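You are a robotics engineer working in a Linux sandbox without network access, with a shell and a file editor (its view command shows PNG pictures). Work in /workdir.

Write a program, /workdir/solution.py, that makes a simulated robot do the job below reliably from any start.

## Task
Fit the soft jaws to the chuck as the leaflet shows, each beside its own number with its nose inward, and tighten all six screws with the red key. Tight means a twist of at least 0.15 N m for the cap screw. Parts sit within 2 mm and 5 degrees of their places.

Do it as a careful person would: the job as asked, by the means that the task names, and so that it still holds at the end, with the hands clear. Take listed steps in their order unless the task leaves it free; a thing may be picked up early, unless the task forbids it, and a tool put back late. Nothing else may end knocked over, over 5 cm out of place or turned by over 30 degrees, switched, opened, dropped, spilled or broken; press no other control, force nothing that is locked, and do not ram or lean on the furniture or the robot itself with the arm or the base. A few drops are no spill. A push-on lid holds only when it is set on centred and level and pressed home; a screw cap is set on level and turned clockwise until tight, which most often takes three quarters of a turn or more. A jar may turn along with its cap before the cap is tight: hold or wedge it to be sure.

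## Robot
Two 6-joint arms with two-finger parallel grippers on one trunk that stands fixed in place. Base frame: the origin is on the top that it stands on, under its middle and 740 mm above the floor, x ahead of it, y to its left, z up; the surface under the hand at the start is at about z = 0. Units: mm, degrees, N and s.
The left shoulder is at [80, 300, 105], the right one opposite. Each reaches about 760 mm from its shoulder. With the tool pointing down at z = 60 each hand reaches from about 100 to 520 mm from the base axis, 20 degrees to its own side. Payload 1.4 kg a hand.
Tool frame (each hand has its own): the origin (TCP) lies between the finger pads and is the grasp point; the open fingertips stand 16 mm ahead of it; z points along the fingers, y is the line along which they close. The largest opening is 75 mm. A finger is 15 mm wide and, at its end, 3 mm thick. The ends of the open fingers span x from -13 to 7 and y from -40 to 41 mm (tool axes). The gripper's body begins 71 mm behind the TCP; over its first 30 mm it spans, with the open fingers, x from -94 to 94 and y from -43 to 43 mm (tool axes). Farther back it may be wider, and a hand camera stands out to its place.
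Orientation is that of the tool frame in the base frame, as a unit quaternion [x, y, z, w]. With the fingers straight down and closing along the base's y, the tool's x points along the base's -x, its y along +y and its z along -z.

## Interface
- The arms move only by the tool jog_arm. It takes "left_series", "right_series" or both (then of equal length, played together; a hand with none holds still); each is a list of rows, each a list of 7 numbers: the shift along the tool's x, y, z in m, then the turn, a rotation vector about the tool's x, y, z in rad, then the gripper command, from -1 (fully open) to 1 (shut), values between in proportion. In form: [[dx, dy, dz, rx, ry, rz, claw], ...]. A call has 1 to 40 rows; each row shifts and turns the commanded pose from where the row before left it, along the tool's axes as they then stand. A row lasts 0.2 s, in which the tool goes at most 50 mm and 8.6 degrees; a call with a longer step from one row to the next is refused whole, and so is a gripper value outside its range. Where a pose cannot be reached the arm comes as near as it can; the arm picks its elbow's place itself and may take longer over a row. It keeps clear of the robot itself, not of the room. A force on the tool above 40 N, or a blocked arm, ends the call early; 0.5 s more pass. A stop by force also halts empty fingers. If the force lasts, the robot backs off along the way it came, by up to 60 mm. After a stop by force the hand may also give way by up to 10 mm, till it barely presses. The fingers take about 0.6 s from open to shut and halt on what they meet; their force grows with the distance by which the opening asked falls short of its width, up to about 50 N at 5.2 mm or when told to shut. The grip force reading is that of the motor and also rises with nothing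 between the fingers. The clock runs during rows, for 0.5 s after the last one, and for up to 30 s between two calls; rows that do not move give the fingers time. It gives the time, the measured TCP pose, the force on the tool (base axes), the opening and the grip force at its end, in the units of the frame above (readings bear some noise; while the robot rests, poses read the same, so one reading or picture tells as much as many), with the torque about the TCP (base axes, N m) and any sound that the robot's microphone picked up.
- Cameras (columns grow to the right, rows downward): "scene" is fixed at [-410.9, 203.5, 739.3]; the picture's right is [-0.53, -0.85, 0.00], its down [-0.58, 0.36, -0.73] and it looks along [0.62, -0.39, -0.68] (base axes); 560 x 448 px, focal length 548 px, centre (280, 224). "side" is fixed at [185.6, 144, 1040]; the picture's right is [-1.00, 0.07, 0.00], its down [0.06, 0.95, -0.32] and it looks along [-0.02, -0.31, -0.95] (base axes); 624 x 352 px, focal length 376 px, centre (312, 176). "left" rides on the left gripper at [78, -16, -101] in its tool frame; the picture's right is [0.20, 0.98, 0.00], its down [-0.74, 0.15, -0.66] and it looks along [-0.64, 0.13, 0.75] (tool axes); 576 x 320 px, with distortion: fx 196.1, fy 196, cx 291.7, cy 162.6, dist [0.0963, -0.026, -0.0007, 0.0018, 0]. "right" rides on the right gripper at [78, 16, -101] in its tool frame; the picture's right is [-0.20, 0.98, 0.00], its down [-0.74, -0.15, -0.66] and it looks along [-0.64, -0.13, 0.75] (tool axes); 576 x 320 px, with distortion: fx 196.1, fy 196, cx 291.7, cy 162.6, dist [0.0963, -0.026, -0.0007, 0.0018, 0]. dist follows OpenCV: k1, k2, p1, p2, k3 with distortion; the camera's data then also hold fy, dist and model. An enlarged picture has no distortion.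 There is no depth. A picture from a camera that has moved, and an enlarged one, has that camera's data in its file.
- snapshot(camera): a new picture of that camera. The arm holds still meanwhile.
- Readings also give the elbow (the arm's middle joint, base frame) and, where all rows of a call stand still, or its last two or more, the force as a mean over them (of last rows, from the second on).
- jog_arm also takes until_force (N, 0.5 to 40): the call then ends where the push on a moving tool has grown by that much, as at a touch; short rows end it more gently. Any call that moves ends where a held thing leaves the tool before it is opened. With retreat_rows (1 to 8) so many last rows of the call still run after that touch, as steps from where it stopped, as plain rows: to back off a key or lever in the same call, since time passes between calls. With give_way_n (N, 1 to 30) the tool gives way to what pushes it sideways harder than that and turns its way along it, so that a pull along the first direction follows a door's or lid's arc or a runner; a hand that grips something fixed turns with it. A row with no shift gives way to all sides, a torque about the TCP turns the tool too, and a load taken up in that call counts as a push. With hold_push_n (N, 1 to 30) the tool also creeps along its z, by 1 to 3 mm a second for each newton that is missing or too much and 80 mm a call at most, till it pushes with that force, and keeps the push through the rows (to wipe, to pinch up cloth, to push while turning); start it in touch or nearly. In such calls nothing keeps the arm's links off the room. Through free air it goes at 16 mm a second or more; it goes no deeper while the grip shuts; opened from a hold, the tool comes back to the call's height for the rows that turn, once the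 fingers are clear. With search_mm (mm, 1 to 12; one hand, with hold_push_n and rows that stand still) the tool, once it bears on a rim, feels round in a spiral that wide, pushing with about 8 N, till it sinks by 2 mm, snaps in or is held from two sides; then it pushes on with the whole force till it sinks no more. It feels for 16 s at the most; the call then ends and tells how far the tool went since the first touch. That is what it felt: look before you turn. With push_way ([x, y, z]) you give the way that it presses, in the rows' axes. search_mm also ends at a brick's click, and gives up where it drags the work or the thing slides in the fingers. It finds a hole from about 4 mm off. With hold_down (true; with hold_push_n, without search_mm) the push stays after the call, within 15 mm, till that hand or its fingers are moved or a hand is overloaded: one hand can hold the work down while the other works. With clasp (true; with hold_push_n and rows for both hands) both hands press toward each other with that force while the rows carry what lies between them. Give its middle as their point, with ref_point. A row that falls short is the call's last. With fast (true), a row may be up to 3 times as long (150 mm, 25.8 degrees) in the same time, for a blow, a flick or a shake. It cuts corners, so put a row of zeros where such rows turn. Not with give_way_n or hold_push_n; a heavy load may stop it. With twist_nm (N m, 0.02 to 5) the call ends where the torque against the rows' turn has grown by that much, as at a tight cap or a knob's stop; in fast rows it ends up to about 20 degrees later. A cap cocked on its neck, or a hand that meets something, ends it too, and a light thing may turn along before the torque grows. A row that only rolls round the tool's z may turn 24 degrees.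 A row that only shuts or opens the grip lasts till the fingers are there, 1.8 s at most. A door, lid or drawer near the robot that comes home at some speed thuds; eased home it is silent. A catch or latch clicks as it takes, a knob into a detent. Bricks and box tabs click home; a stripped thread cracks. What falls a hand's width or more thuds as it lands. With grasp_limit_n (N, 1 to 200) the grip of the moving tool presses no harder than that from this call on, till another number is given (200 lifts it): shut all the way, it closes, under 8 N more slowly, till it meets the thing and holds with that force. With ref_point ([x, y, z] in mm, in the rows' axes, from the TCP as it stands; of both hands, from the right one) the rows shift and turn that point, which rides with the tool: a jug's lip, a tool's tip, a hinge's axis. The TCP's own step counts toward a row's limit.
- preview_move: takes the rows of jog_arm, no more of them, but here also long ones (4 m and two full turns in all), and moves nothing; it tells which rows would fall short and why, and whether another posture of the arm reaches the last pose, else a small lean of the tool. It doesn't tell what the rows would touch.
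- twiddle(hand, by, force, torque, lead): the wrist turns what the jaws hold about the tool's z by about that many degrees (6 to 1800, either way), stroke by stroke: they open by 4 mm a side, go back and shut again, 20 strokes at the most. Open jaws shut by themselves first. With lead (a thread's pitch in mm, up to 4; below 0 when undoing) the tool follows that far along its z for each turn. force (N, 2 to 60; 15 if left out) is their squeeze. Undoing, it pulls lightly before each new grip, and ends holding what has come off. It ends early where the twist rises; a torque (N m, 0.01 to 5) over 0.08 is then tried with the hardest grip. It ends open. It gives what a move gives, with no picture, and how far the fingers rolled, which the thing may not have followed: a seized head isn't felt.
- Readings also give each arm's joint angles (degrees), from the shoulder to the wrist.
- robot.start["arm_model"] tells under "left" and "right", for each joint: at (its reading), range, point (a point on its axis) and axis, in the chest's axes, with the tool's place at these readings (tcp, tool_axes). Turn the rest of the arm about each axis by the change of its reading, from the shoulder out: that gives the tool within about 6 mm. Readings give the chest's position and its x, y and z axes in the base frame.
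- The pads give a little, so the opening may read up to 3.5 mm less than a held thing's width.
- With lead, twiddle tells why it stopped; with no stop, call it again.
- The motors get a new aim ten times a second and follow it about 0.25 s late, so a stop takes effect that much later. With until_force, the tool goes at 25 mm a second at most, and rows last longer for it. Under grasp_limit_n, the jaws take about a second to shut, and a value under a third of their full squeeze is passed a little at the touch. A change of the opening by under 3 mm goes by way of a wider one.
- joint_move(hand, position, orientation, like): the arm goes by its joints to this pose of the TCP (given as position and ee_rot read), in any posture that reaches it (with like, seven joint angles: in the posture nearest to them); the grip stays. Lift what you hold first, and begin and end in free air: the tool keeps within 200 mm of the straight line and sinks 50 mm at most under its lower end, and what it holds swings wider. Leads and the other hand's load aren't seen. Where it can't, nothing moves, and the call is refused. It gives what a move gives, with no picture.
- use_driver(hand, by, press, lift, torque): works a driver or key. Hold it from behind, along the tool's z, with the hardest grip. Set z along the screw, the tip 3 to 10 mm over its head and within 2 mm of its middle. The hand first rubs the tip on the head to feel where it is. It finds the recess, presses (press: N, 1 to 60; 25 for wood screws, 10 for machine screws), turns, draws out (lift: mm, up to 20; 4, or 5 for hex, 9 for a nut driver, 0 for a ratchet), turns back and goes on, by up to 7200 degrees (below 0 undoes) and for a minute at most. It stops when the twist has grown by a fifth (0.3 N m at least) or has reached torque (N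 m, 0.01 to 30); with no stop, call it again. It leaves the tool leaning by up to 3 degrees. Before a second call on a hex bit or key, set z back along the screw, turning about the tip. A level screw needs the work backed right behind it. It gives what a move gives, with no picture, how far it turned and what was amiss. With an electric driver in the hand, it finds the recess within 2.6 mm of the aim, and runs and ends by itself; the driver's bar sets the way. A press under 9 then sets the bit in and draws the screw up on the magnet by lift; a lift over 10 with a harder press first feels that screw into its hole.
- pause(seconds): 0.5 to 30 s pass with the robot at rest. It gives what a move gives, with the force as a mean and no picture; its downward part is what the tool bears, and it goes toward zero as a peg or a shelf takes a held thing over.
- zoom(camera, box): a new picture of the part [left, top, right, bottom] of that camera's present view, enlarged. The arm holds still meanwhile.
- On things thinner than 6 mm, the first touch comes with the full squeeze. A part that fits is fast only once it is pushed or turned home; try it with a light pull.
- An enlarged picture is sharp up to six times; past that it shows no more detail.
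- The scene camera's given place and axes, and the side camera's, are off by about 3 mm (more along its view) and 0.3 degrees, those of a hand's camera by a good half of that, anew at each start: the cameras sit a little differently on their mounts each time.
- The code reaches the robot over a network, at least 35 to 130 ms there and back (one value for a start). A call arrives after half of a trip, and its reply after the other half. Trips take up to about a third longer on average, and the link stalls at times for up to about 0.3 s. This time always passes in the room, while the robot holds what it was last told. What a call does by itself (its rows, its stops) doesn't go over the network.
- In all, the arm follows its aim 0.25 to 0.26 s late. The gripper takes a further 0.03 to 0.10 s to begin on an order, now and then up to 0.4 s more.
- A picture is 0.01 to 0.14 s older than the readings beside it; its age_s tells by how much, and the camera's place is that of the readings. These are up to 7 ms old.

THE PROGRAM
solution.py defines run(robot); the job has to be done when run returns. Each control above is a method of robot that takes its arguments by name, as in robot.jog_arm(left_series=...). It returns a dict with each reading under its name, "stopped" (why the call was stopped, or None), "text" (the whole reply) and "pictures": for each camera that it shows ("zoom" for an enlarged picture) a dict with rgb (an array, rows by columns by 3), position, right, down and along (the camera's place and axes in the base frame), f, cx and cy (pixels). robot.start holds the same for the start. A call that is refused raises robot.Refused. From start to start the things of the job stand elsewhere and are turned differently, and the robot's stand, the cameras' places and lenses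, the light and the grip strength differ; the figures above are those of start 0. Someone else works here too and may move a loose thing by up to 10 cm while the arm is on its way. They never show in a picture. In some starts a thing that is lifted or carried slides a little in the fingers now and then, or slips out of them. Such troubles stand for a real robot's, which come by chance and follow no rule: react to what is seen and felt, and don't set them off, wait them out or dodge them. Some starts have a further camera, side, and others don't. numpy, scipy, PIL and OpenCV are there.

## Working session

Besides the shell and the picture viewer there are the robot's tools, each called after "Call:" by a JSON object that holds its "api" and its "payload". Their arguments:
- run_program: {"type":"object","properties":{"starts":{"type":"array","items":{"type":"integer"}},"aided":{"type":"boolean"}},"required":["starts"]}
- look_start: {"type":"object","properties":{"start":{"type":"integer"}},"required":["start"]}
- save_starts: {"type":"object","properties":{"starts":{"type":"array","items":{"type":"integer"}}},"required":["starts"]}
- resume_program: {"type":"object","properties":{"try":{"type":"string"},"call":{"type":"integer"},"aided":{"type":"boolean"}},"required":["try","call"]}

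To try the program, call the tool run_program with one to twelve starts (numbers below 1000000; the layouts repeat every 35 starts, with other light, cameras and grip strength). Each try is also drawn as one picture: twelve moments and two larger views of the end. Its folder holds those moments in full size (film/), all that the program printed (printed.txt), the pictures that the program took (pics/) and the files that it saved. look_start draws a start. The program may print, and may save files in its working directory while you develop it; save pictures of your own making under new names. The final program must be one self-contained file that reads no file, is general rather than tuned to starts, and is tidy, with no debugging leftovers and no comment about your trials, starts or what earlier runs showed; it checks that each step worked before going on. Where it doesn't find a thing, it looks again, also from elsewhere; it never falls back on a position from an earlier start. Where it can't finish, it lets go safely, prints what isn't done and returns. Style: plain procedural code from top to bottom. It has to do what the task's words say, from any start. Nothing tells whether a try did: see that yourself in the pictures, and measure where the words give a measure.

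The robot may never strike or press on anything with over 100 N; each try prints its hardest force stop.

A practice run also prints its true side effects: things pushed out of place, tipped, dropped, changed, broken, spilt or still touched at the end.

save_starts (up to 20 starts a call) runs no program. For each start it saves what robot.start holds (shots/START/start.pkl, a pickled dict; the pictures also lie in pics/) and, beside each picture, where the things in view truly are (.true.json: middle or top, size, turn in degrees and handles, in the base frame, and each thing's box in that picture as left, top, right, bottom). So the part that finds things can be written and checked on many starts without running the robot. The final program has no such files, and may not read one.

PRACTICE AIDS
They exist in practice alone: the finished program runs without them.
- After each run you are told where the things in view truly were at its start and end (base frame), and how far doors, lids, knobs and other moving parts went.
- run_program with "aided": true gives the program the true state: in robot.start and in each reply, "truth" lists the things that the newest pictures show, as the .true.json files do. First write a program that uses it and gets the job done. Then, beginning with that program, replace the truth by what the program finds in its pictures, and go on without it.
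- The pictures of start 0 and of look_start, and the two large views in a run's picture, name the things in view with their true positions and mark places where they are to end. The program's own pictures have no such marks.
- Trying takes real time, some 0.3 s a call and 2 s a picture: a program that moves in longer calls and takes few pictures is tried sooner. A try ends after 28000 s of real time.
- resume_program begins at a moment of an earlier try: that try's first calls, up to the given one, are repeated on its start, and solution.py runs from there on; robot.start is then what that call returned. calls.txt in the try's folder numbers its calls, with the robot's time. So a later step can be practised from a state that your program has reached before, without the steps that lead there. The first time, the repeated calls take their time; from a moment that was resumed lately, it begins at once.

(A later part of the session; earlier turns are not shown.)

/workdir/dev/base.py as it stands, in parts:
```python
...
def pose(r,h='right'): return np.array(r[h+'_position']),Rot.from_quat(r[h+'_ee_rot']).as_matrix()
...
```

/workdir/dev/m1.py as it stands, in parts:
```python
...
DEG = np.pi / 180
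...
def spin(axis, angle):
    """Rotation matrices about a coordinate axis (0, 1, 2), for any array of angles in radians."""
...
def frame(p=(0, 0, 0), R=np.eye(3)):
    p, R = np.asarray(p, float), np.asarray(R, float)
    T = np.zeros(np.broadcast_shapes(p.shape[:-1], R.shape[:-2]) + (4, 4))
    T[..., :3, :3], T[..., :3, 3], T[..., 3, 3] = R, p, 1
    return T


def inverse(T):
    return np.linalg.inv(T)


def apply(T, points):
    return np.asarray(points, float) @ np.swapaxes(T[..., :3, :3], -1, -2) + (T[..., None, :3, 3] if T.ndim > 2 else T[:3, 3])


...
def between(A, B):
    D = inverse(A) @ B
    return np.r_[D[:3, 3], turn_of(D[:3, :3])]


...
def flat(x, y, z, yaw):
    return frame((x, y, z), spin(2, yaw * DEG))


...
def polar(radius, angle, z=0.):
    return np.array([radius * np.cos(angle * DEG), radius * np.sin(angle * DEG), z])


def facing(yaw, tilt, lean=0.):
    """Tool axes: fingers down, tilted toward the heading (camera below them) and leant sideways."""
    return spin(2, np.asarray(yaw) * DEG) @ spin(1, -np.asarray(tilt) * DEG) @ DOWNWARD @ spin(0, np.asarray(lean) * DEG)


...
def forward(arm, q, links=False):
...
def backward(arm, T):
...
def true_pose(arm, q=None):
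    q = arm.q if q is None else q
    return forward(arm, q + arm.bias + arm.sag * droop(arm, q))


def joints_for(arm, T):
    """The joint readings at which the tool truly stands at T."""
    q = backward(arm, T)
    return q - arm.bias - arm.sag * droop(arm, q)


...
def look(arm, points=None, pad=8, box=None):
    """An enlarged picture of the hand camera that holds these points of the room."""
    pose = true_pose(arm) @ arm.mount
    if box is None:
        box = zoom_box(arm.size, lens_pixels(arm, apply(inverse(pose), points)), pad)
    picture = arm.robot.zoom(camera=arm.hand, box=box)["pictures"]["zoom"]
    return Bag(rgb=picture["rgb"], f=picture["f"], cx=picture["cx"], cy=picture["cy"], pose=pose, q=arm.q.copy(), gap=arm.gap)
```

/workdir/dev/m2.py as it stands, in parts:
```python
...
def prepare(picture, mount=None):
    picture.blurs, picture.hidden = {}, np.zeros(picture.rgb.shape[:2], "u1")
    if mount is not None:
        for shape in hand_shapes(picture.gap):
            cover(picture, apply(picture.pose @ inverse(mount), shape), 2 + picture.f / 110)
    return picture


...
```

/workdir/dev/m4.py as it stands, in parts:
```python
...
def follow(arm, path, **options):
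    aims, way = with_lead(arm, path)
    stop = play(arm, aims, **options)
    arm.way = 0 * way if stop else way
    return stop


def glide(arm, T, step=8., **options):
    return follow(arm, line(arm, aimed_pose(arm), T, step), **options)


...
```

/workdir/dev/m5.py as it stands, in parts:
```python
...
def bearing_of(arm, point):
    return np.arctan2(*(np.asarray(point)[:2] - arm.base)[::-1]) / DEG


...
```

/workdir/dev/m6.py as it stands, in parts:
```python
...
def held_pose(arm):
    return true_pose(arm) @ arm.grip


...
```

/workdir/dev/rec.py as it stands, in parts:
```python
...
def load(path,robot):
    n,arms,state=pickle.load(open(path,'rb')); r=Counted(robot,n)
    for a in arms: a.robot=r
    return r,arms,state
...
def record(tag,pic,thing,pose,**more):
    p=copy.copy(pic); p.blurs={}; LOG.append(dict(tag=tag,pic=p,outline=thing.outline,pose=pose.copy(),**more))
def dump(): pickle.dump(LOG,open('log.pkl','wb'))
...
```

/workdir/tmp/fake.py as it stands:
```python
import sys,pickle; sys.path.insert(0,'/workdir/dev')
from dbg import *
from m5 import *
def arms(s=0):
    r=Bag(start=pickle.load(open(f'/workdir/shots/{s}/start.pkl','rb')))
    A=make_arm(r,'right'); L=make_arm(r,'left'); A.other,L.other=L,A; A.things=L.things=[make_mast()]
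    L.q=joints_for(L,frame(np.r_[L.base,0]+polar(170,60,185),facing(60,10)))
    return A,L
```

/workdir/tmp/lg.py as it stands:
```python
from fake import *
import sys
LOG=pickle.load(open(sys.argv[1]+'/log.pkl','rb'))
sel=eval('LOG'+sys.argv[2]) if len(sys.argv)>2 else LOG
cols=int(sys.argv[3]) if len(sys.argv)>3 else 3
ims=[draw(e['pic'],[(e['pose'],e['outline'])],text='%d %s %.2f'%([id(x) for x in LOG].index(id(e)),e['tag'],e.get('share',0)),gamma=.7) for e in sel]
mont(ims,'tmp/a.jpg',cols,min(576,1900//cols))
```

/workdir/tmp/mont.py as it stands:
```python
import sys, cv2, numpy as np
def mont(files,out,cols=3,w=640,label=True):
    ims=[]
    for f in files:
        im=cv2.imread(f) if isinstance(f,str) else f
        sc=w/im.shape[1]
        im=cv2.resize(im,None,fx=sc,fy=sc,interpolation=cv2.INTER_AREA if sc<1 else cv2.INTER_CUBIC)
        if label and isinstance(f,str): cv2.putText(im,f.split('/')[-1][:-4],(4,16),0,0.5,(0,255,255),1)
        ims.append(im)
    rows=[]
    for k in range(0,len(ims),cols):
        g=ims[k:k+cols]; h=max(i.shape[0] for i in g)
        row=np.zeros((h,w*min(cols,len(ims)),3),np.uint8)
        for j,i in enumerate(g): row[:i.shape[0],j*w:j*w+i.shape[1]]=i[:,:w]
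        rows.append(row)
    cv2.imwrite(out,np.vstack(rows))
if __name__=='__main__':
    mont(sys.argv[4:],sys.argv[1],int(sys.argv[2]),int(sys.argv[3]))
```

```bash
cd /workdir; cat > solution.py <<'EOF'
import sys,pickle,time; sys.path.insert(0,'/workdir/dev')
from m6 import *
from rec import *
D6=np.array([1,1,1,DEG,DEG,DEG])
def run(robot):
    robot,(A,L),S=load('/workdir/runs/016_start5/key.pkl',robot); chuck=S['chuck']; jaws=S['jaws']; screws=S['screws']; key=S['key']
    top=apply(jaws[0].pose,(13,0,36.5)); b=bearing_of(A,top)
    A.grip=A.grip@frame((0,0,100))@frame(R=spin(1,2.5*DEG))@frame((0,0,-100))@frame((1.5,0,0))
    def K(y,z,d=(0,0)): return flat(*top+np.r_[d,z],b+y)@inverse(A.grip)
    def go(poses,**o): return follow(A,joints_for(A,np.array(poses)),**o)
    g0=A.grip.copy(); box=[210,0,400,200]
    def meas(tag):
        glide(A,K(55,20))
        p=prepare(look(A,box=[130,0,450,178]),A.mount)
        f=fit([p],true_pose(A)@g0,key.outline,(5,5,5,5,5,5),reaches=(6,4,2.5,2.5,2.5))
        g=inverse(true_pose(A))@f.pose
        record(tag,p,key,f.pose,share=f.share)
        print(tag,A.reading['time'],round(f.share,2),'tip',between(g0,g)/D6,'handle',between(g0@frame((0,0,100)),g@frame((0,0,100)))[:3],A.gap,A.reading['right_grip_force'],[(t['centre'],t['tilt']) for t in robot.last['truth'] if t['name'][:3]=='t-h'],held_pose(A)[:3,3])
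    meas('start')
    for k in range(2):
        for i in range(3): robot.pause(seconds=30)
        meas('rest')
    for k in range(2):
        for i in range(6): go([K(y,20) for y in range(55,-56,-7)]+[K(y,20) for y in range(-55,56,7)])
        meas('strokes')
    for k in range(2):
        for i in range(6):
            go([K(55,z,(0,-9)) for z in (20,15,10,5,0,-5,-9,-13)]+[K(55,-13,(0,-9))]*20); print(A.reading['right_ft_force'],held_pose(A)[2,3]-top[2]); go([K(55,z,(0,-9)) for z in (-9,-5,0,5,10)])
        meas('press')
    dump()
EOF
```

```text
(no output)
```

Call:
{"api": "resume_program", "payload": {"try": "016_start5", "call": 257, "aided": true}}

```text
start 5: the program ran to its end; ended at 760 s after 56 calls; force stops 0; side effects: ch key is still touched; picture: runs/019_start5/film.png
truly, at the start (base frame, mm): soft jaw middle [226.0, 51.0, 15.0], turned 136.0 degrees; soft jaw middle [139.0, -73.0, 15.0], turned -160.0 degrees; soft jaw middle [263.0, -135.0, 15.0], turned -31.0 degrees; cap screw middle [432.0, -352.0, 18.0], turned -99.0 degrees; cap screw middle [457.0, -466.0, 18.0], turned -104.0 degrees; cap screw middle [485.0, -540.0, 18.0], turned 5.0 degrees; cap screw middle [506.0, -336.0, 18.0], turned -76.0 degrees; cap screw middle [555.0, -392.0, 24.0], turned 45.0 degrees; cap screw middle [600.0, -395.0, 18.0], turned -12.0 degrees; g clamp middle [269.0, 382.0, 13.0], turned -60.0 degrees; chuck leaflet middle [557.0, -5.0, 133.0], turned -32.0 degrees
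truly, at the end (base frame, mm): soft jaw middle [418.0, -218.0, 77.0], turned 45.0 degrees; soft jaw middle [139.0, -73.0, 15.0], turned -160.0 degrees; soft jaw middle [397.0, -296.0, 77.0], turned -75.0 degrees; cap screw middle [415.0, -221.0, 81.0], turned -18.0 degrees; cap screw middle [457.0, -466.0, 18.0], turned -104.0 degrees; cap screw middle [637.0, -192.0, 5.0], turned 40.0 degrees; cap screw middle [403.0, -317.0, 81.0], turned 66.0 degrees; cap screw middle [396.0, -292.0, 81.0], turned 58.0 degrees; cap screw middle [600.0, -395.0, 18.0], turned -12.0 degrees; t-handle hex key middle [417.0, -226.0, 167.0], turned 68.0 degrees; g clamp middle [269.0, 382.0, 13.0], turned -60.0 degrees; chuck leaflet middle [557.0, -5.0, 133.0], turned -32.0 degrees; duct tape middle [-49.0, 714.0, 24.0], turned -45.0 degrees
start 389.9 0.75 tip [ 3.59 -0.11  0.19 -0.01 -2.53 -0.17] handle [-0.83 -0.08  0.09] 17.1 60.0 [([415.0, -220.0, 174.0], 1)] [ 405.21 -217.52  119.83]
rest 482.8 0.81 tip [ 3.71 -1.31  0.11 -0.69 -2.4  -0.14] handle [-0.47 -0.1   0.02] 16.9 60.3 [([415.0, -222.0, 174.0], 1)] [ 404.29 -217.92  119.55]
rest 575.8 0.83 tip [ 3.2  -1.38  0.01 -0.76 -2.57 -0.91] handle [-1.28 -0.01 -0.1 ] 16.9 59.9 [([415.0, -222.0, 174.0], 1)] [ 404.65 -217.83  119.95]
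strokes 619.4 0.88 tip [ 4.2  -1.86 -1.15 -0.54  0.15 -0.2 ] handle [ 4.46 -0.92 -1.15] 17.1 59.9 [([416.0, -223.0, 171.0], 2)] [ 406.55 -217.65  118.46]
strokes 662.9 0.76 tip [-1.28 -1.48 -0.06 -0.21  3.82 -0.  ] handle [ 5.37 -1.12 -0.29] 16.9 59.8 [([416.0, -224.0, 168.0], 2)] [ 407.5  -216.69  117.11]
[0.1, 0.5, 3.2] -5.616308411758681
[-0.5, -0.4, 2.8] -5.618913664741768
[0.0, -1.2, 2.1] -5.61228869377554
[1.0, -0.6, 3.3] -5.5866348122521
[0.4, -0.8, 3.6] -5.683068213615698
[0.8, -0.8, 2.8] -5.5447464283888905
press 711.5 0.71 tip [-0.65 -1.43  0.13 -0.2   3.04  0.01] handle [ 4.65 -1.08 -0.01] 16.9 60.1 [([418.0, -226.0, 168.0], 2)] [ 408.41 -216.51  116.41]
[0.1, -0.3, 2.2] -5.554169848505097
[1.0, -0.2, 3.5] -5.638507966482564
[0.0, -0.1, 3.0] -5.712034671796403
[1.4, -0.6, 2.7] -5.6233309921675385
[1.0, -0.8, 3.1] -5.493368803326987
[0.3, -0.5, 3.4] -5.547980385071199
press 760.2 0.7 tip [-1.09 -1.37  0.04 -0.19  3.17  0.01] handle [ 4.45 -1.04 -0.11] 16.9 59.6 [([417.0, -226.0, 167.0], 2)] [ 408.19 -216.52  117.02]
```

```bash
cd /workdir; python tmp/lg.py runs/019_start5 '[:]' 3; tail -60 runs/019_start5/calls.txt | cut -c1-200 | head -70
```

```text
254 382.0 s zoom
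255 382.2 s zoom
256 388.9 s jog_arm
257 389.0 s zoom
258 389.9 s jog_arm
259 390.0 s zoom
260 420.7 s pause
261 451.4 s pause
262 482.0 s pause
263 482.8 s jog_arm
264 483.0 s zoom
265 513.6 s pause
266 544.3 s pause
267 574.9 s pause
268 575.8 s jog_arm
269 575.9 s zoom
270 583.0 s jog_arm
271 590.1 s jog_arm
272 597.2 s jog_arm
273 604.4 s jog_arm
274 611.5 s jog_arm
275 618.5 s jog_arm
276 619.4 s jog_arm
277 619.5 s zoom
278 626.6 s jog_arm
279 633.7 s jog_arm
280 640.7 s jog_arm
281 647.9 s jog_arm
282 655.0 s jog_arm
283 662.0 s jog_arm
284 662.9 s jog_arm
285 663.0 s zoom
286 669.3 s jog_arm
287 671.0 s jog_arm
288 677.3 s jog_arm
289 678.9 s jog_arm
290 685.1 s jog_arm
291 686.8 s jog_arm
292 693.0 s jog_arm
293 694.7 s jog_arm
294 701.0 s jog_arm
295 702.6 s jog_arm
296 708.8 s jog_arm
297 710.5 s jog_arm
298 711.5 s jog_arm
299 711.7 s zoom
300 718.0 s jog_arm
301 719.6 s jog_arm
302 725.9 s jog_arm
303 727.5 s jog_arm
304 733.8 s jog_arm
305 735.5 s jog_arm
306 741.7 s jog_arm
307 743.4 s jog_arm
308 749.6 s jog_arm
309 751.3 s jog_arm
310 757.5 s jog_arm
311 759.2 s jog_arm
312 760.2 s jog_arm
313 760.4 s zoom
```

View /workdir/tmp/a.jpg

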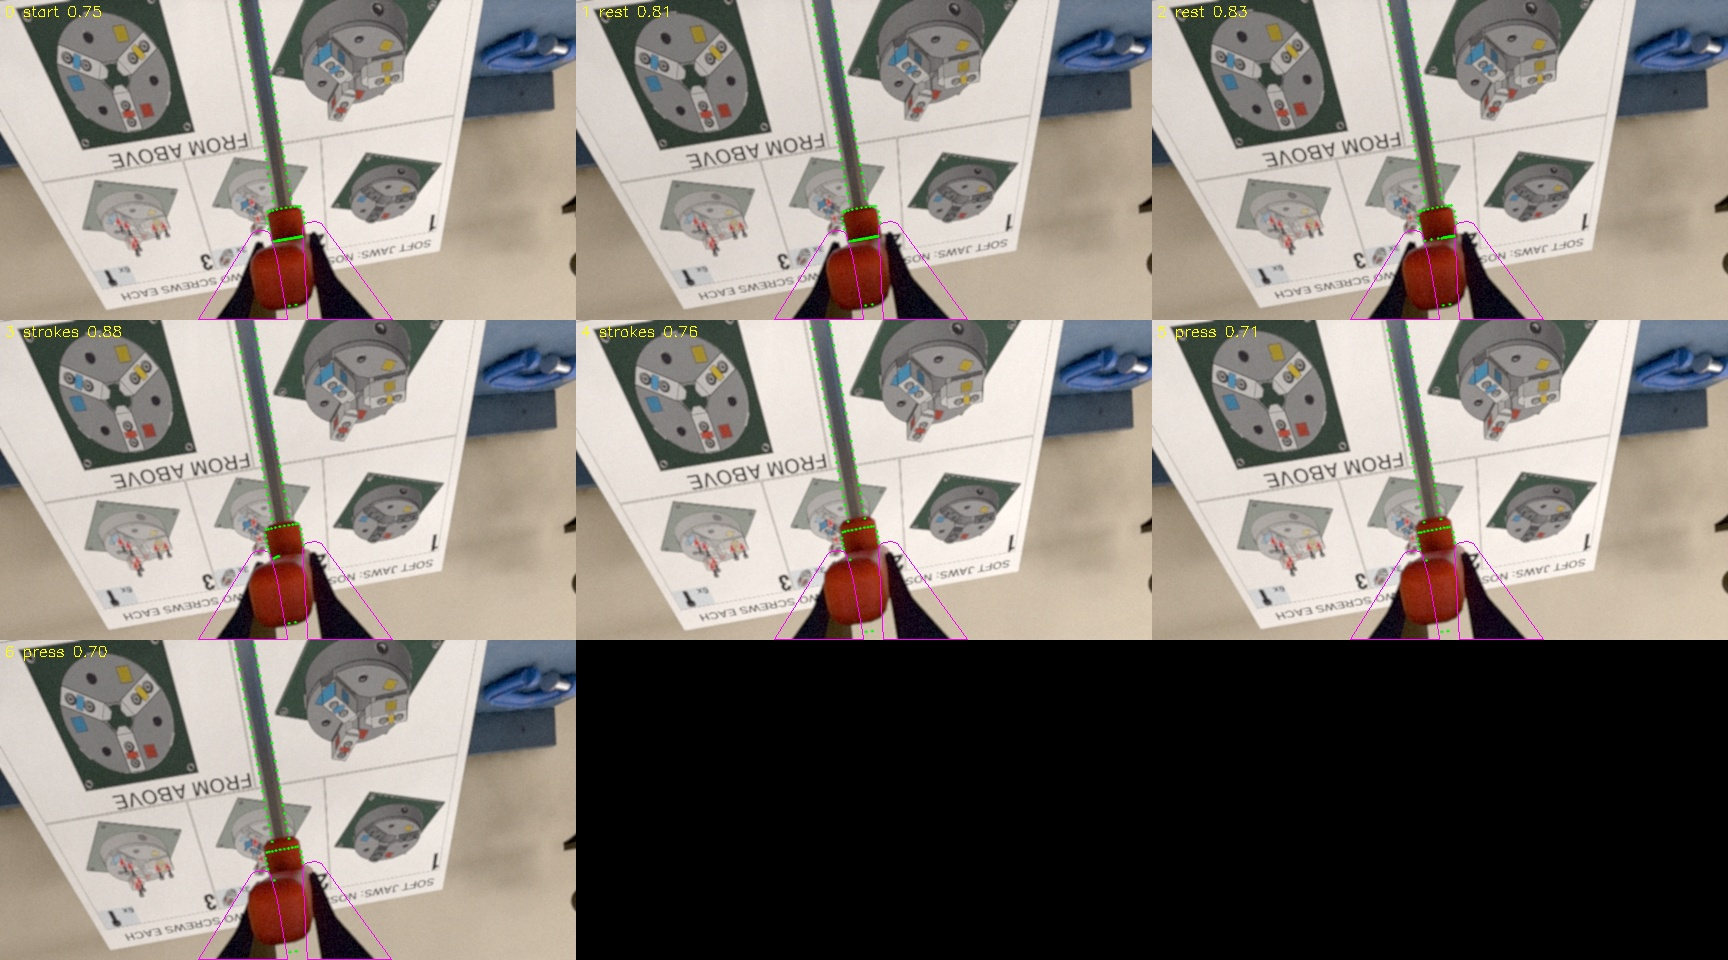

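```bash
cd /workdir; cat > tmp/k1.py <<'EOF'
from fake import *
A,L=arms(5)
import m1
print(A.upper,A.fore,A.neck,A.tcp,A.height,A.base,A.offset)
d=pickle.load(open('/workdir/shots/5/start.pkl','rb'))
print(d['arm_model']['right']['range'])
for tilt in (0,3,5,10,15,20,30):
    row=[]
    for r in (240,280,320,360,400,440,480):
        zs=np.arange(40,320,2.)
        T=frame(np.c_[A.base[0]+r+0*zs,A.base[1]+0*zs,zs],facing(0,tilt))
        q=backward(A,T); ok=(np.linalg.norm((forward(A,q)-T)[:,:3,3],axis=1)<.5)&(abs(q[:,3])<89.5*DEG)
        row.append(zs[ok].max() if ok.any() else 0)
    print(tilt,row)
EOF
cd tmp; python k1.py; cd ..; grep -h "CHECK\|calibrated" runs/012*/printed.txt; python - <<'EOF'
import json,glob
for s in (5,22,29,34,3,8):
    for f in glob.glob(f'/workdir/shots/{s}/pics/*scene.true.json'):
        d=json.load(open(f)); print(s,[k for k in d], [ (t['name']) for t in d['things']][:30])
print(json.dumps(d)[:1500])
EOF
```

```text
264.0040908773953 252.27130237107824 73.99458116486082 [ 43.99   0.   166.35] 105.0 [  60. -300.] 20.041207548448764
[[-148.0, 173.0], [-88.0, 118.0], [0.0, 0.0], [2.0, 175.0], [-88.0, 88.0], [2.0, 178.0], [-118.0, 118.0]]
0 [np.float64(184.0), np.float64(178.0), np.float64(166.0), np.float64(146.0), np.float64(116.0), np.float64(70.0), 0]
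3 [np.float64(196.0), np.float64(192.0), np.float64(180.0), np.float64(162.0), np.float64(136.0), np.float64(94.0), 0]
5 [np.float64(204.0), np.float64(200.0), np.float64(190.0), np.float64(174.0), np.float64(148.0), np.float64(108.0), np.float64(42.0)]
10 [np.float64(224.0), np.float64(222.0), np.float64(214.0), np.float64(200.0), np.float64(176.0), np.float64(142.0), np.float64(90.0)]
15 [np.float64(242.0), np.float64(244.0), np.float64(238.0), np.float64(226.0), np.float64(204.0), np.float64(174.0), np.float64(128.0)]
20 [np.float64(264.0), np.float64(266.0), np.float64(262.0), np.float64(250.0), np.float64(232.0), np.float64(204.0), np.float64(164.0)]
30 [np.float64(306.0), np.float64(310.0), np.float64(308.0), np.float64(300.0), np.float64(284.0), np.float64(262.0), np.float64(226.0)]
calibrated 0.762844794924469 [ 0.    0.17 -0.95 -4.13 -1.23 -1.83] [-0.    0.02  0.1  -0.1   0.16  0.  ] [-1.24  1.01  0.76  0.   -0.13 -0.05] [ 441.36 -213.3    55.74] 45.03778849618022
CHECKPOINT cal call 44
calibrated 1.2955683569283376 [-0.   -0.1  -0.51  1.66 -1.75 -0.05] [-0.    0.1   0.06 -0.02 -0.09  0.  ] [ 3.23  1.48  1.14 -0.15 -0.05 -0.24] [ 272.38 -141.79   61.1 ] 45.729547847591896
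CHECKPOINT cal call 48
calibrated 0.9610254885463184 [-0.   -0.31  0.35  1.91 -1.47  3.41] [ 0.    0.05 -0.02  0.08 -0.17  0.  ] [ 1.87  0.08 -1.89 -0.04 -0.09 -0.16] [ 376.2  -245.42   58.37] 45.16948482700942
CHECKPOINT cal call 48
5 ['time_s', 'things'] ['soft jaw', 'soft jaw', 'soft jaw', 'cap screw', 'cap screw', 'cap screw', 'cap screw', 'cap screw', 'cap screw', 'g clamp', 'chuck leaflet']
22 ['time_s', 'things'] ['soft jaw', 'soft jaw', 'soft jaw', 'cap screw', 'cap screw', 'cap screw', 'cap screw', 'cap screw', 'cap screw', 'g clamp', 't-handle hex key', 'chuck leaflet']
29 ['time_s', 'things'] ['soft jaw', 'soft jaw', 'soft jaw', 'cap screw', 'cap screw', 'cap screw', 'cap screw', 'cap screw', 'cap screw', 'g clamp', 'chuck leaflet', 't-handle hex key']
34 ['time_s', 'things'] ['soft jaw', 'soft jaw', 'soft jaw', 'cap screw', 'cap screw', 'cap screw', 'cap screw', 'cap screw', 'cap screw', 'g clamp', 'chuck leaflet']
3 ['time_s', 'things'] ['soft jaw', 'soft jaw', 'soft jaw', 'cap screw', 'cap screw', 'cap screw', 'cap screw', 'cap screw', 'cap screw', 'g clamp', 'chuck leaflet']
8 ['time_s', 'things'] ['soft jaw', 'soft jaw', 'soft jaw', 'cap screw', 'cap screw', 'cap screw', 'cap screw', 'cap screw', 'cap screw', 'g clamp', 'chuck leaflet']
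{"time_s": 0.0, "things": [{"name": "soft jaw", "centre": [243.0, -63.0, 15.0], "size": [69.0, 26.0, 30.0], "yaw": -179.0, "tilt": 0, "foot_top_z": [0.0, 30.0], "box": [213, 315, 245, 359]}, {"name": "soft jaw", "centre": [235.0, 142.0, 15.0], "size": [69.0, 26.0, 30.0], "yaw": -88.0, "tilt": 0, "foot_top_z": [0.0, 30.0], "box": [72, 370, 127, 413]}, {"name": "soft jaw", "centre": [328.0, -6.0, 15.0], "size": [69.0, 26.0, 30.0], "yaw": -5.0, "tilt": 0, "foot_top_z": [0.0, 30.0], "box": [158, 289, 186, 333]}, {"name": "cap screw", "centre": [494.0, -349.0, 16.0], "size": [13.0, 13.0, 35.0], "yaw": -41.0, "tilt": 35, "foot_top_z": [-3.0, 35.0], "box": [299, 186, 306, 204]}, {"name": "cap screw", "centre": [455.0, -414.0, 18.0], "size": [13.0, 13.0, 35.0], "yaw": -165.0, "tilt": 0, "foot_top_z": [0.0, 35.0], "box": [338, 186, 345, 203]}, {"name": "cap screw", "centre": [485.0, -517.0, 18.0], "size": [13.0, 13.0, 35.0], "yaw": -62.0, "tilt": 0, "foot_top_z": [0.0, 35.0]}, {"name": "cap screw", "centre": [586.0, -221.0, 18.0], "size": [13.0, 13.0, 35.0], "yaw": -146.0, "tilt": 0, "foot_top_z": [0.0, 35.0], "box": [222, 180, 228, 197]}, {"name": "cap screw", "centre": [590.0, -357.0, 24.0], "size": [13.0, 13.0, 35.0], "yaw": 45.0, "tilt": 0, "foot_top_z": [6.0, 41.0], "box": [280, 158, 286, 170]}, {"name": "cap screw", "centre": [622.0, -389.0, 24.0], "size": [13.0, 13.0, 35.0], "yaw": 45.0, "tilt": 0, "foot_top_z": [6.0, 41.0], "box": [286, 147, 292, 158]}, {"name": "g clamp", "ce
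```

```bash
cd /workdir; ls runs/015_start5 runs/015_start5/pics | tail -70 | tr '\n' ' '; cat runs/015_start5/printed.txt | cut -c1-150
```

```text
runs/015_start5: calls.txt film film.png pics printed.txt screws.pkl solution.py  runs/015_start5/pics: 168_zoom.json 168_zoom.png 171_zoom.json 171_zoom.png 179_zoom.json 179_zoom.png 181_zoom.json 181_zoom.png 182_zoom.json 182_zoom.png 192_zoom.json 192_zoom.png 195_zoom.json 195_zoom.png 199_zoom.json 199_zoom.png 205_zoom.json 205_zoom.png 207_zoom.json 207_zoom.png 208_zoom.json 208_zoom.png 222_zoom.json 222_zoom.png 227_zoom.json 227_zoom.png 230_zoom.json 230_zoom.png 238_zoom.json 238_zoom.png 240_zoom.json 240_zoom.png 241_zoom.json 241_zoom.png 252_zoom.json 252_zoom.png 257_zoom.json 257_zoom.png 261_zoom.json 261_zoom.png 268_zoom.json 268_zoom.png 270_zoom.json 270_zoom.png 271_zoom.json 271_zoom.png 281_zoom.json 281_zoom.png 284_zoom.json 284_zoom.png pick 1.7589682147235226 -57.26557756739387 10.0
hover 0.25 [ 7.84  3.77  0.08  0.38 -0.81 -0.17] [0.46 0.88 1.74 0.8  0.39 1.  ]
[0.68 0.27 1.63]
at grasp [-0.09  0.17 -1.99  0.   -0.   -0.  ] [0.6, 0.5, -0.2]
60.4 10.4
in hand 0.89 31 [-2.87 -3.07 -0.08 -2.9   5.95  0.  ] [0.24 0.42 0.68 0.83 0.54 1.  ] gap 10.4
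grip [-3.38 -2.28 -3.29 -2.6   6.27  0.01]
put 2.0 13.711000295440815
in hand 0.86 30 [ 0.31 -0.37 -0.72  0.55  0.29  0.  ] [0.22 0.38 0.57 1.62 0.96 1.  ] gap 10.4
jaw 0.9541284403669725 104 [-0.43 -1.76  0.55 -0.51 -0.73 -0.19] [0.3  0.12 0.31 0.22 0.31 0.15]
settled [0.04 0.54 4.05]
-4 [-0.07  0.73 -2.2 ] [2.6, -0.1, 1.6]
-8 [-0.    0.93 -6.88] [0.8, 0.7, -0.2]
-11 [ 0.88  0.3  -8.15] [1.2, 0.2, 1.3]
-14 [  0.59   0.27 -12.32] [1.4, -0.6, -0.5]
-17 [  0.58   0.46 -15.52] [-0.3, -0.5, -0.4]
-20 [  0.57   0.46 -18.82] [1.2, 0.4, 0.6]
dropped 0.5 [ -3.18  -2.92 -26.27]
pick 2.0 -29.33804908983131 20.0
hover 0.9464285714285714 [ 1.55 -1.94 -1.94 -0.98 -0.03 -0.17] [0.35 0.27 0.59 0.3  0.36 1.  ]
[-0.13  0.09  1.33]
at grasp [-0.57 -0.01 -1.82  0.   -0.   -0.  ] [0.2, 0.6, 0.0]
59.7 11.5
in hand 0.91 32 [ 1.08 -0.43  0.32 -0.61 -3.64 -0.  ] [0.38 0.32 0.58 0.6  0.69 1.  ] gap 11.5
grip [ 1.78 -0.82 -1.13 -0.61 -3.48  0.05]
put 2.0 15.766137139753106
in hand 0.89 31 [ 0.34 -0.24 -0.36  0.09  0.09 -0.  ] [0.31 0.26 0.47 0.52 0.58 1.  ] gap 11.5
jaw 0.9591836734693877 94 [-0.61 -1.51  0.45 -0.39 -0.64 -0.84] [0.24 0.13 0.26 0.25 0.38 0.2 ]
settled [-0.14  0.16  2.34]
-4 [-1.14  0.05 -3.87] [0.4, 1.3, 0.6]
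-8 [-0.06  0.07 -7.69] [1.0, -0.9, 0.6]
-11 [-0.67  0.36 -9.  ] [0.0, -0.8, 3.2]
-14 [-0.44  0.03 -9.14] [1.5, 0.0, 3.8]
-17 [-0.65  0.62 -9.15] [2.2, 0.3, 3.3]
-20 [-0.28  0.18 -9.48] [0.8, -0.3, 6.4]
wiggle [-0.11  0.98 -9.4 ] [-0.2, 0.2, 4.7]
wiggle [ 0.2   1.05 -9.45] [0.4, 0.5, 4.4]
dropped 0.3333333333333333 [ -7.3   -1.98 -20.86]
pick 2.0 -10.022889599463594 20.0
hover 0.9736842105263158 [ 2.16 -1.13 -3.28 -0.43  0.12 -0.17] [0.74 0.27 0.62 0.41 0.92 1.  ]
[-0.75 -0.44  0.93]
at grasp [ 0.43 -1.08  0.01  0.    0.    0.  ] [2.2, -0.4, -0.2]
59.4 12.1
in hand 0.88 30 [ 2.11  0.08  0.74  0.81 -3.46 -0.  ] [0.48 0.18 0.59 0.46 0.85 1.  ] gap 12.1
grip [ 2.22  0.06  0.82  0.92 -3.39  0.12]
put 2.0 2.45822908928282
in hand 0.88 30 [ 0.11 -0.09 -0.1  -0.02 -0.   -0.  ] [0.39 0.15 0.47 0.41 0.71 1.  ] gap 12.1
jaw 0.9516129032258065 118 [ 1.22  0.29 -0.24  0.13 -0.74  1.04] [0.17 0.15 0.21 0.21 0.28 0.21]
settled [-0.15  0.63  3.05]
-4 [ 0.14  0.44 -2.65] [0.2, -0.2, -0.2]
-8 [ 0.04  0.25 -6.25] [-0.4, 0.8, -1.1]
-11 [ 0.44 -0.24 -8.95] [1.7, -0.1, 1.6]
-14 [ 0.56  1.22 -9.  ] [1.8, -0.8, 3.6]
-17 [ 0.45 -0.12 -9.41] [-0.1, -0.2, 4.2]
-20 [ 0.6  -0.2  -9.55] [0.0, 0.8, 6.2]
wiggle [ 1.58  1.44 -9.63] [-0.1, 0.6, 7.5]
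wiggle [  2.48   0.64 -19.65] [1.1, -0.2, 0.5]
dropped 0.5 [ -1.    -0.24 -28.1 ]
pick 1.380247374019289 -43.93552647626328 10.0
hover 0.8846153846153846 [ 0.71 -2.71 -3.22 -1.76 -0.65 -0.17] [0.26 0.34 0.79 0.33 0.29 1.  ]
[ 0.07 -0.64  0.18]
at grasp [ 0.76 -0.16  1.09  0.   -0.   -0.  ] [-3.8, -0.5, -0.3]
60.3 11.5
in hand 1.0 32 [ 1.16  1.13  0.03  1.73 -4.21 -0.  ] [0.24 0.38 0.66 0.64 0.36 1.  ] gap 11.5
grip [ 1.03  1.25  1.52  1.77 -4.3   0.12]
put 1.3776610090662342 98.10546265916457
in hand 0.77 24 [-0.16  0.27  0.32  1.84  0.9   0.  ] [0.22 0.37 0.58 0.73 0.4  1.  ] gap 11.5
jaw 0.9772727272727273 86 [ 0.17  0.01  0.83  0.14 -0.12  0.27] [0.28 0.13 0.53 0.27 0.24 0.17]
settled [-0.75 -0.22  2.82]
-4 [ 0.67  0.1  -2.13] [0.4, -0.2, 0.5]
-8 [-0.4   1.07 -7.36] [0.7, -0.2, 0.1]
-11 [ 0.22  0.95 -9.71] [1.5, -0.2, 0.7]
-14 [  0.22   0.99 -11.09] [1.5, 0.4, 1.5]
-17 [  0.14   0.95 -15.97] [1.0, 0.2, 0.2]
-20 [ -0.01   1.18 -18.99] [0.0, 0.7, -0.5]
dropped 0.4166666666666667 [ -1.43  -4.04 -24.98]
CHECKPOINT screws call 246
```

```bash
cd /workdir; python - <<'EOF'
import sys; sys.path.insert(0,'tmp')
from mont import mont
import cv2,numpy as np
ims=[(255*(cv2.imread(f'runs/015_start5/pics/{n}_zoom.png')/255.)**.5).astype('u1') for n in (168,182,192,195,199,227,230,252,257,261,281,284)]
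mont(ims,'tmp/a.jpg',3,576)
EOF
```

```text
(no output)
```

View /workdir/tmp/a.jpg

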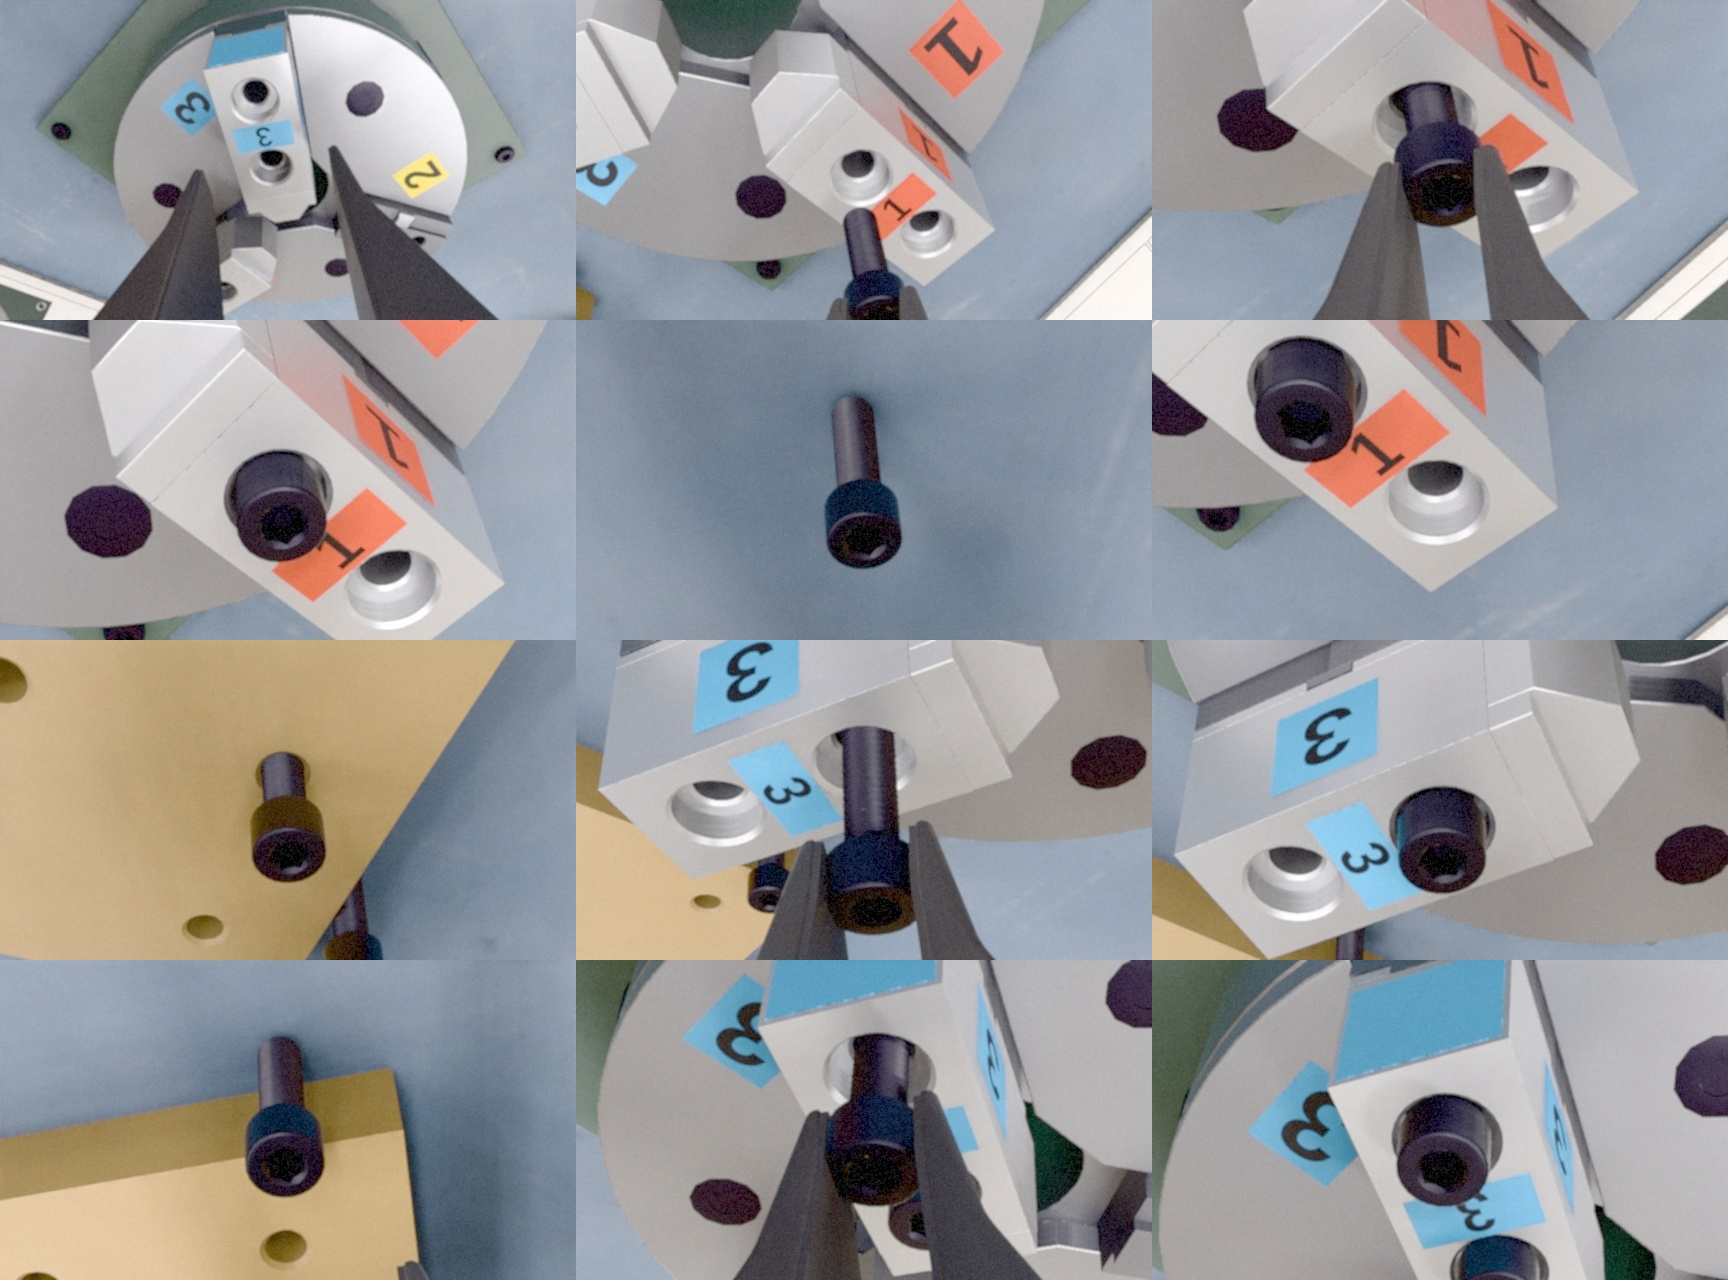

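```bash
cd /workdir; cat > solution.py <<'EOF'
import sys,pickle,time; sys.path.insert(0,'/workdir/dev')
from m6 import *
from rec import *
D6=np.array([1,1,1,DEG,DEG,DEG])
def run(robot):
    robot,(A,L),S=load('/workdir/runs/016_start5/key.pkl',robot); chuck=S['chuck']; jaws=S['jaws']; screws=S['screws']; key=S['key']
    J=jaws[0].pose@frame((0,0,30)); b=bearing_of(A,J[:3,3])
    A.grip=A.grip@frame((0,0,100))@frame(R=spin(1,2.5*DEG))@frame((0,0,-100))@frame((1.5,0,0))
    def K(y,p): return flat(*apply(J,p),b+y)@inverse(A.grip)
    def now(): return apply(inverse(J),held_pose(A)[:3,3])
    def go(poses,**o): return follow(A,joints_for(A,np.array(poses)),**o)
    def feel(p,way,most):
        p=np.array(p,float); way=np.array(way,float); glide(A,K(55,p),4); lags=[]
        for s in np.arange(1.5,most,1.5):
            go([K(55,p+s*way)]); lag=(p+s*way-now())@way; lags.append(lag)
            if lag>2.2+min(lags): break
        r=now(); print('feel',way,r,np.array(lags),A.reading['right_ft_force']); glide(A,K(55,r-3*way),4); return r@np.abs(way)
    glide(A,K(55,(27,0,20))); z0=feel((27,0,7),(0,0,-1),20)
    res=[]
    for p,way in (((-3,23),(0,-1,0)),((-3,-23),(0,1,0)),((-36,0),(1,0,0)),((43,0),(-1,0,0))):
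        glide(A,K(55,(*now()[:2],z0+11)),4); glide(A,K(55,(*p,z0+11))); res.append(feel((*p,z0-3),way,16))
    c=np.array([(res[2]+res[3])/2-3.45+13,(res[0]+res[1])/2]); print('centre',c,z0,'widths',res[0]-res[1],res[3]-res[2])
    glide(A,K(55,(*now()[:2],z0+11)),4); glide(A,K(55,(*c,z0+11)))
    rng=np.random.default_rng(1); top=z0+6.5; stat={}
    for n in range(48):
        s=n%4; off=(0,1,2)[n//4%3]; d=polar(off,rng.uniform(0,360))[:2]; y0=rng.uniform(50,62)
        def P(y,z,e=(0,0,0)): return K(y,(*(c+d+np.array(e)[:2]),top+z))
        go([P(y0,5),P(y0,4),P(y0,3),P(y0,2)]); hover=now()-np.r_[c,top]
        k=np.arange(32)
        if s==0: path=[P(y0-2*i,-4,polar(2,45*i)) for i in k]
        if s==1: path=[P(y0-2*i,-2,polar(2,45*i)) for i in k]
        if s==2: path=[P(y0-2*i,-3,polar(3.5,45*i)) for i in k]
        if s==3: path=[P(y0-2*i,(-4,-4,0)[i%3],polar(2,50*i)) for i in k]
        go([P(y0,0),P(y0,-2)]+path); mid=now()-np.r_[c,top]
        y=y0-62
        go([P(y+a,-7,polar(r,60*i)) for i,(a,r) in enumerate(zip((0,4,4,-4,-4,3,0,0),(1.5,1.5,1.5,1.5,1.5,1.5,0,0)))]); end=now()-np.r_[c,top]
        print(n,'strategy',s,'off',off,'hover',hover,'mid',mid,'end',end,'IN' if end[2]<-2.5-(n*.03) else '',A.reading['right_ft_force'])
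        go([P(y,z) for z in (-3,1,4,6)]+[P(a,6) for a in np.linspace(y,y0,11)[1:]])
        if n%8==7:
            glide(A,K(55,(27,0,z0+12))); z1=feel((27,0,z0+5),(0,0,-1),20); top+=z1-z0; z0=z1; glide(A,K(55,(27,0,z0+12)))
            r=robot.zoom(camera='scene',box=[295,175,388,250]); print([(t['centre'],t['yaw'],t['tilt']) for t in r['truth'] if t['name'][:3] in('cap','t-h') and abs(t['centre'][0]-415)+abs(t['centre'][1]+221)<40])
EOF
```

```text
(no output)
```

Call:
{"api": "resume_program", "payload": {"try": "016_start5", "call": 257, "aided": true}}

```text
start 5: the program ran to its end; ended at 1197 s after 297 calls; force stops 0; side effects: ch key is still touched; picture: runs/020_start5/film.png
truly, at the start (base frame, mm): soft jaw middle [226.0, 51.0, 15.0], turned 136.0 degrees; soft jaw middle [139.0, -73.0, 15.0], turned -160.0 degrees; soft jaw middle [263.0, -135.0, 15.0], turned -31.0 degrees; cap screw middle [432.0, -352.0, 18.0], turned -99.0 degrees; cap screw middle [457.0, -466.0, 18.0], turned -104.0 degrees; cap screw middle [485.0, -540.0, 18.0], turned 5.0 degrees; cap screw middle [506.0, -336.0, 18.0], turned -76.0 degrees; cap screw middle [555.0, -392.0, 24.0], turned 45.0 degrees; cap screw middle [600.0, -395.0, 18.0], turned -12.0 degrees; g clamp middle [269.0, 382.0, 13.0], turned -60.0 degrees; chuck leaflet middle [557.0, -5.0, 133.0], turned -32.0 degrees
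truly, at the end (base frame, mm): soft jaw middle [418.0, -218.0, 77.0], turned 45.0 degrees; soft jaw middle [139.0, -73.0, 15.0], turned -160.0 degrees; soft jaw middle [397.0, -296.0, 77.0], turned -75.0 degrees; cap screw middle [415.0, -221.0, 80.0], turned -45.0 degrees; cap screw middle [457.0, -466.0, 18.0], turned -104.0 degrees; cap screw middle [637.0, -192.0, 5.0], turned 40.0 degrees; cap screw middle [403.0, -317.0, 81.0], turned 66.0 degrees; cap screw middle [396.0, -292.0, 81.0], turned 58.0 degrees; cap screw middle [600.0, -395.0, 18.0], turned -12.0 degrees; t-handle hex key middle [399.0, -242.0, 146.0], turned 69.0 degrees; g clamp middle [269.0, 382.0, 13.0], turned -60.0 degrees; chuck leaflet middle [557.0, -5.0, 133.0], turned -32.0 degrees; duct tape middle [-49.0, 714.0, 24.0], turned -45.0 degrees
end [ 2.92 -0.53 -0.81]  [-3.9, -2.4, 3.7]
30 strategy 2 off 1 hover [ 4.29  1.   -0.79] mid [ 3.24 -0.42 -0.08] end [ 2.7   0.28 -0.76]  [-3.1, -0.1, 4.4]
31 strategy 3 off 1 hover [ 3.95 -0.04 -0.81] mid [ 2.1   2.41 -0.25] end [ 1.67  3.04 -0.37]  [-1.9, -1.0, 2.2]
feel [ 0.  0. -1.] [31.49  0.39 -3.81] [-2.81 -1.34  0.04] [0.5, -0.9, 2.8]
[([415.0, -221.0, 80.0], -48.0, 0), ([402.0, -237.0, 149.0], 69.0, 4)]
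32 strategy 0 off 2 hover [ 5.27 -1.94 -1.13] mid [ 2.16 -1.89 -0.17] end [ 1.7  -1.66 -0.57]  [-2.6, -1.6, 0.7]
33 strategy 1 off 2 hover [ 4.77  2.92 -1.36] mid [ 3.23  1.49 -0.48] end [ 0.79  5.32 -0.73]  [-1.1, -0.8, 1.8]
34 strategy 2 off 2 hover [ 3.53 -2.32 -0.94] mid [ 4.18 -3.17 -0.26] end [ 1.31 -1.29 -0.57]  [-2.1, -1.3, 4.0]
35 strategy 3 off 2 hover [ 6.41  2.84 -0.61] mid [ 1.62  4.96 -0.36] end [ 0.37  6.31 -0.43]  [-1.3, -2.0, 0.4]
36 strategy 0 off 0 hover [ 4.37  0.78 -0.77] mid [ 1.6   2.75 -0.25] end [ 0.27  5.45 -0.37]  [-1.1, 0.1, 1.5]
37 strategy 1 off 0 hover [ 3.38  1.33 -0.47] mid [ 1.85  1.63 -0.07] end [ 2.11  2.05 -0.45]  [-3.8, -1.0, 2.8]
38 strategy 2 off 0 hover [ 4.32  0.42 -0.55] mid [2.23 0.46 0.25] end [ 0.65  1.13 -0.15]  [-4.6, -1.3, 2.3]
39 strategy 3 off 0 hover [ 4.69  1.47 -0.42] mid [0.22 3.68 0.17] end [ 0.38  4.09 -0.14]  [-1.4, 0.4, 2.4]
feel [ 0.  0. -1.] [32.19  1.41 -3.21] [-2.52 -1.25  0.1 ] [0.0, -1.1, 2.4]
[([415.0, -221.0, 80.0], -45.0, 0), ([400.0, -240.0, 147.0], 69.0, 4)]
40 strategy 0 off 1 hover [ 3.23  0.9  -0.76] mid [ 0.78  1.09 -0.03] end [ 0.71  1.28 -0.4 ]  [-2.0, -0.7, 1.7]
41 strategy 1 off 1 hover [ 5.5   0.86 -0.63] mid [ 0.79 -0.22  0.14] end [ 0.32  0.94 -0.35]  [-2.3, -0.5, 2.7]
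42 strategy 2 off 1 hover [ 4.86  0.56 -0.59] mid [ 2.14 -1.28  0.07] end [ 0.17  0.91 -0.25]  [-2.6, -0.6, 1.6]
43 strategy 3 off 1 hover [ 5.75  0.56 -0.59] mid [ 0.44  1.93 -0.27] end [0.3  1.96 0.07]  [0.9, -0.4, -0.8]
44 strategy 0 off 2 hover [ 3.52  1.6  -0.49] mid [0.39 3.51 0.11] end [-0.77  6.35 -0.07]  [0.3, -0.9, 2.8]
45 strategy 1 off 2 hover [ 4.08 -0.26 -0.38] mid [ 0.32 -1.7   0.16] end [-1.48 -0.49 -0.15]  [-1.1, -0.3, 2.0]
46 strategy 2 off 2 hover [ 4.19  1.22 -0.32] mid [0.6  2.34 0.49] end [-0.23  3.    0.05]  [-3.1, -1.2, 3.4]
47 strategy 3 off 2 hover [ 4.22  1.59 -0.38] mid [-1.39  6.34  0.44] end [-1.55  6.68  0.22]  [-1.0, -1.1, 1.2]
feel [ 0.  0. -1.] [32.5   0.02 -2.69] [-2.73 -1.47  0.02] [0.2, -0.8, 2.0]
[([415.0, -221.0, 80.0], -45.0, 0), ([399.0, -242.0, 146.0], 69.0, 5)]
```

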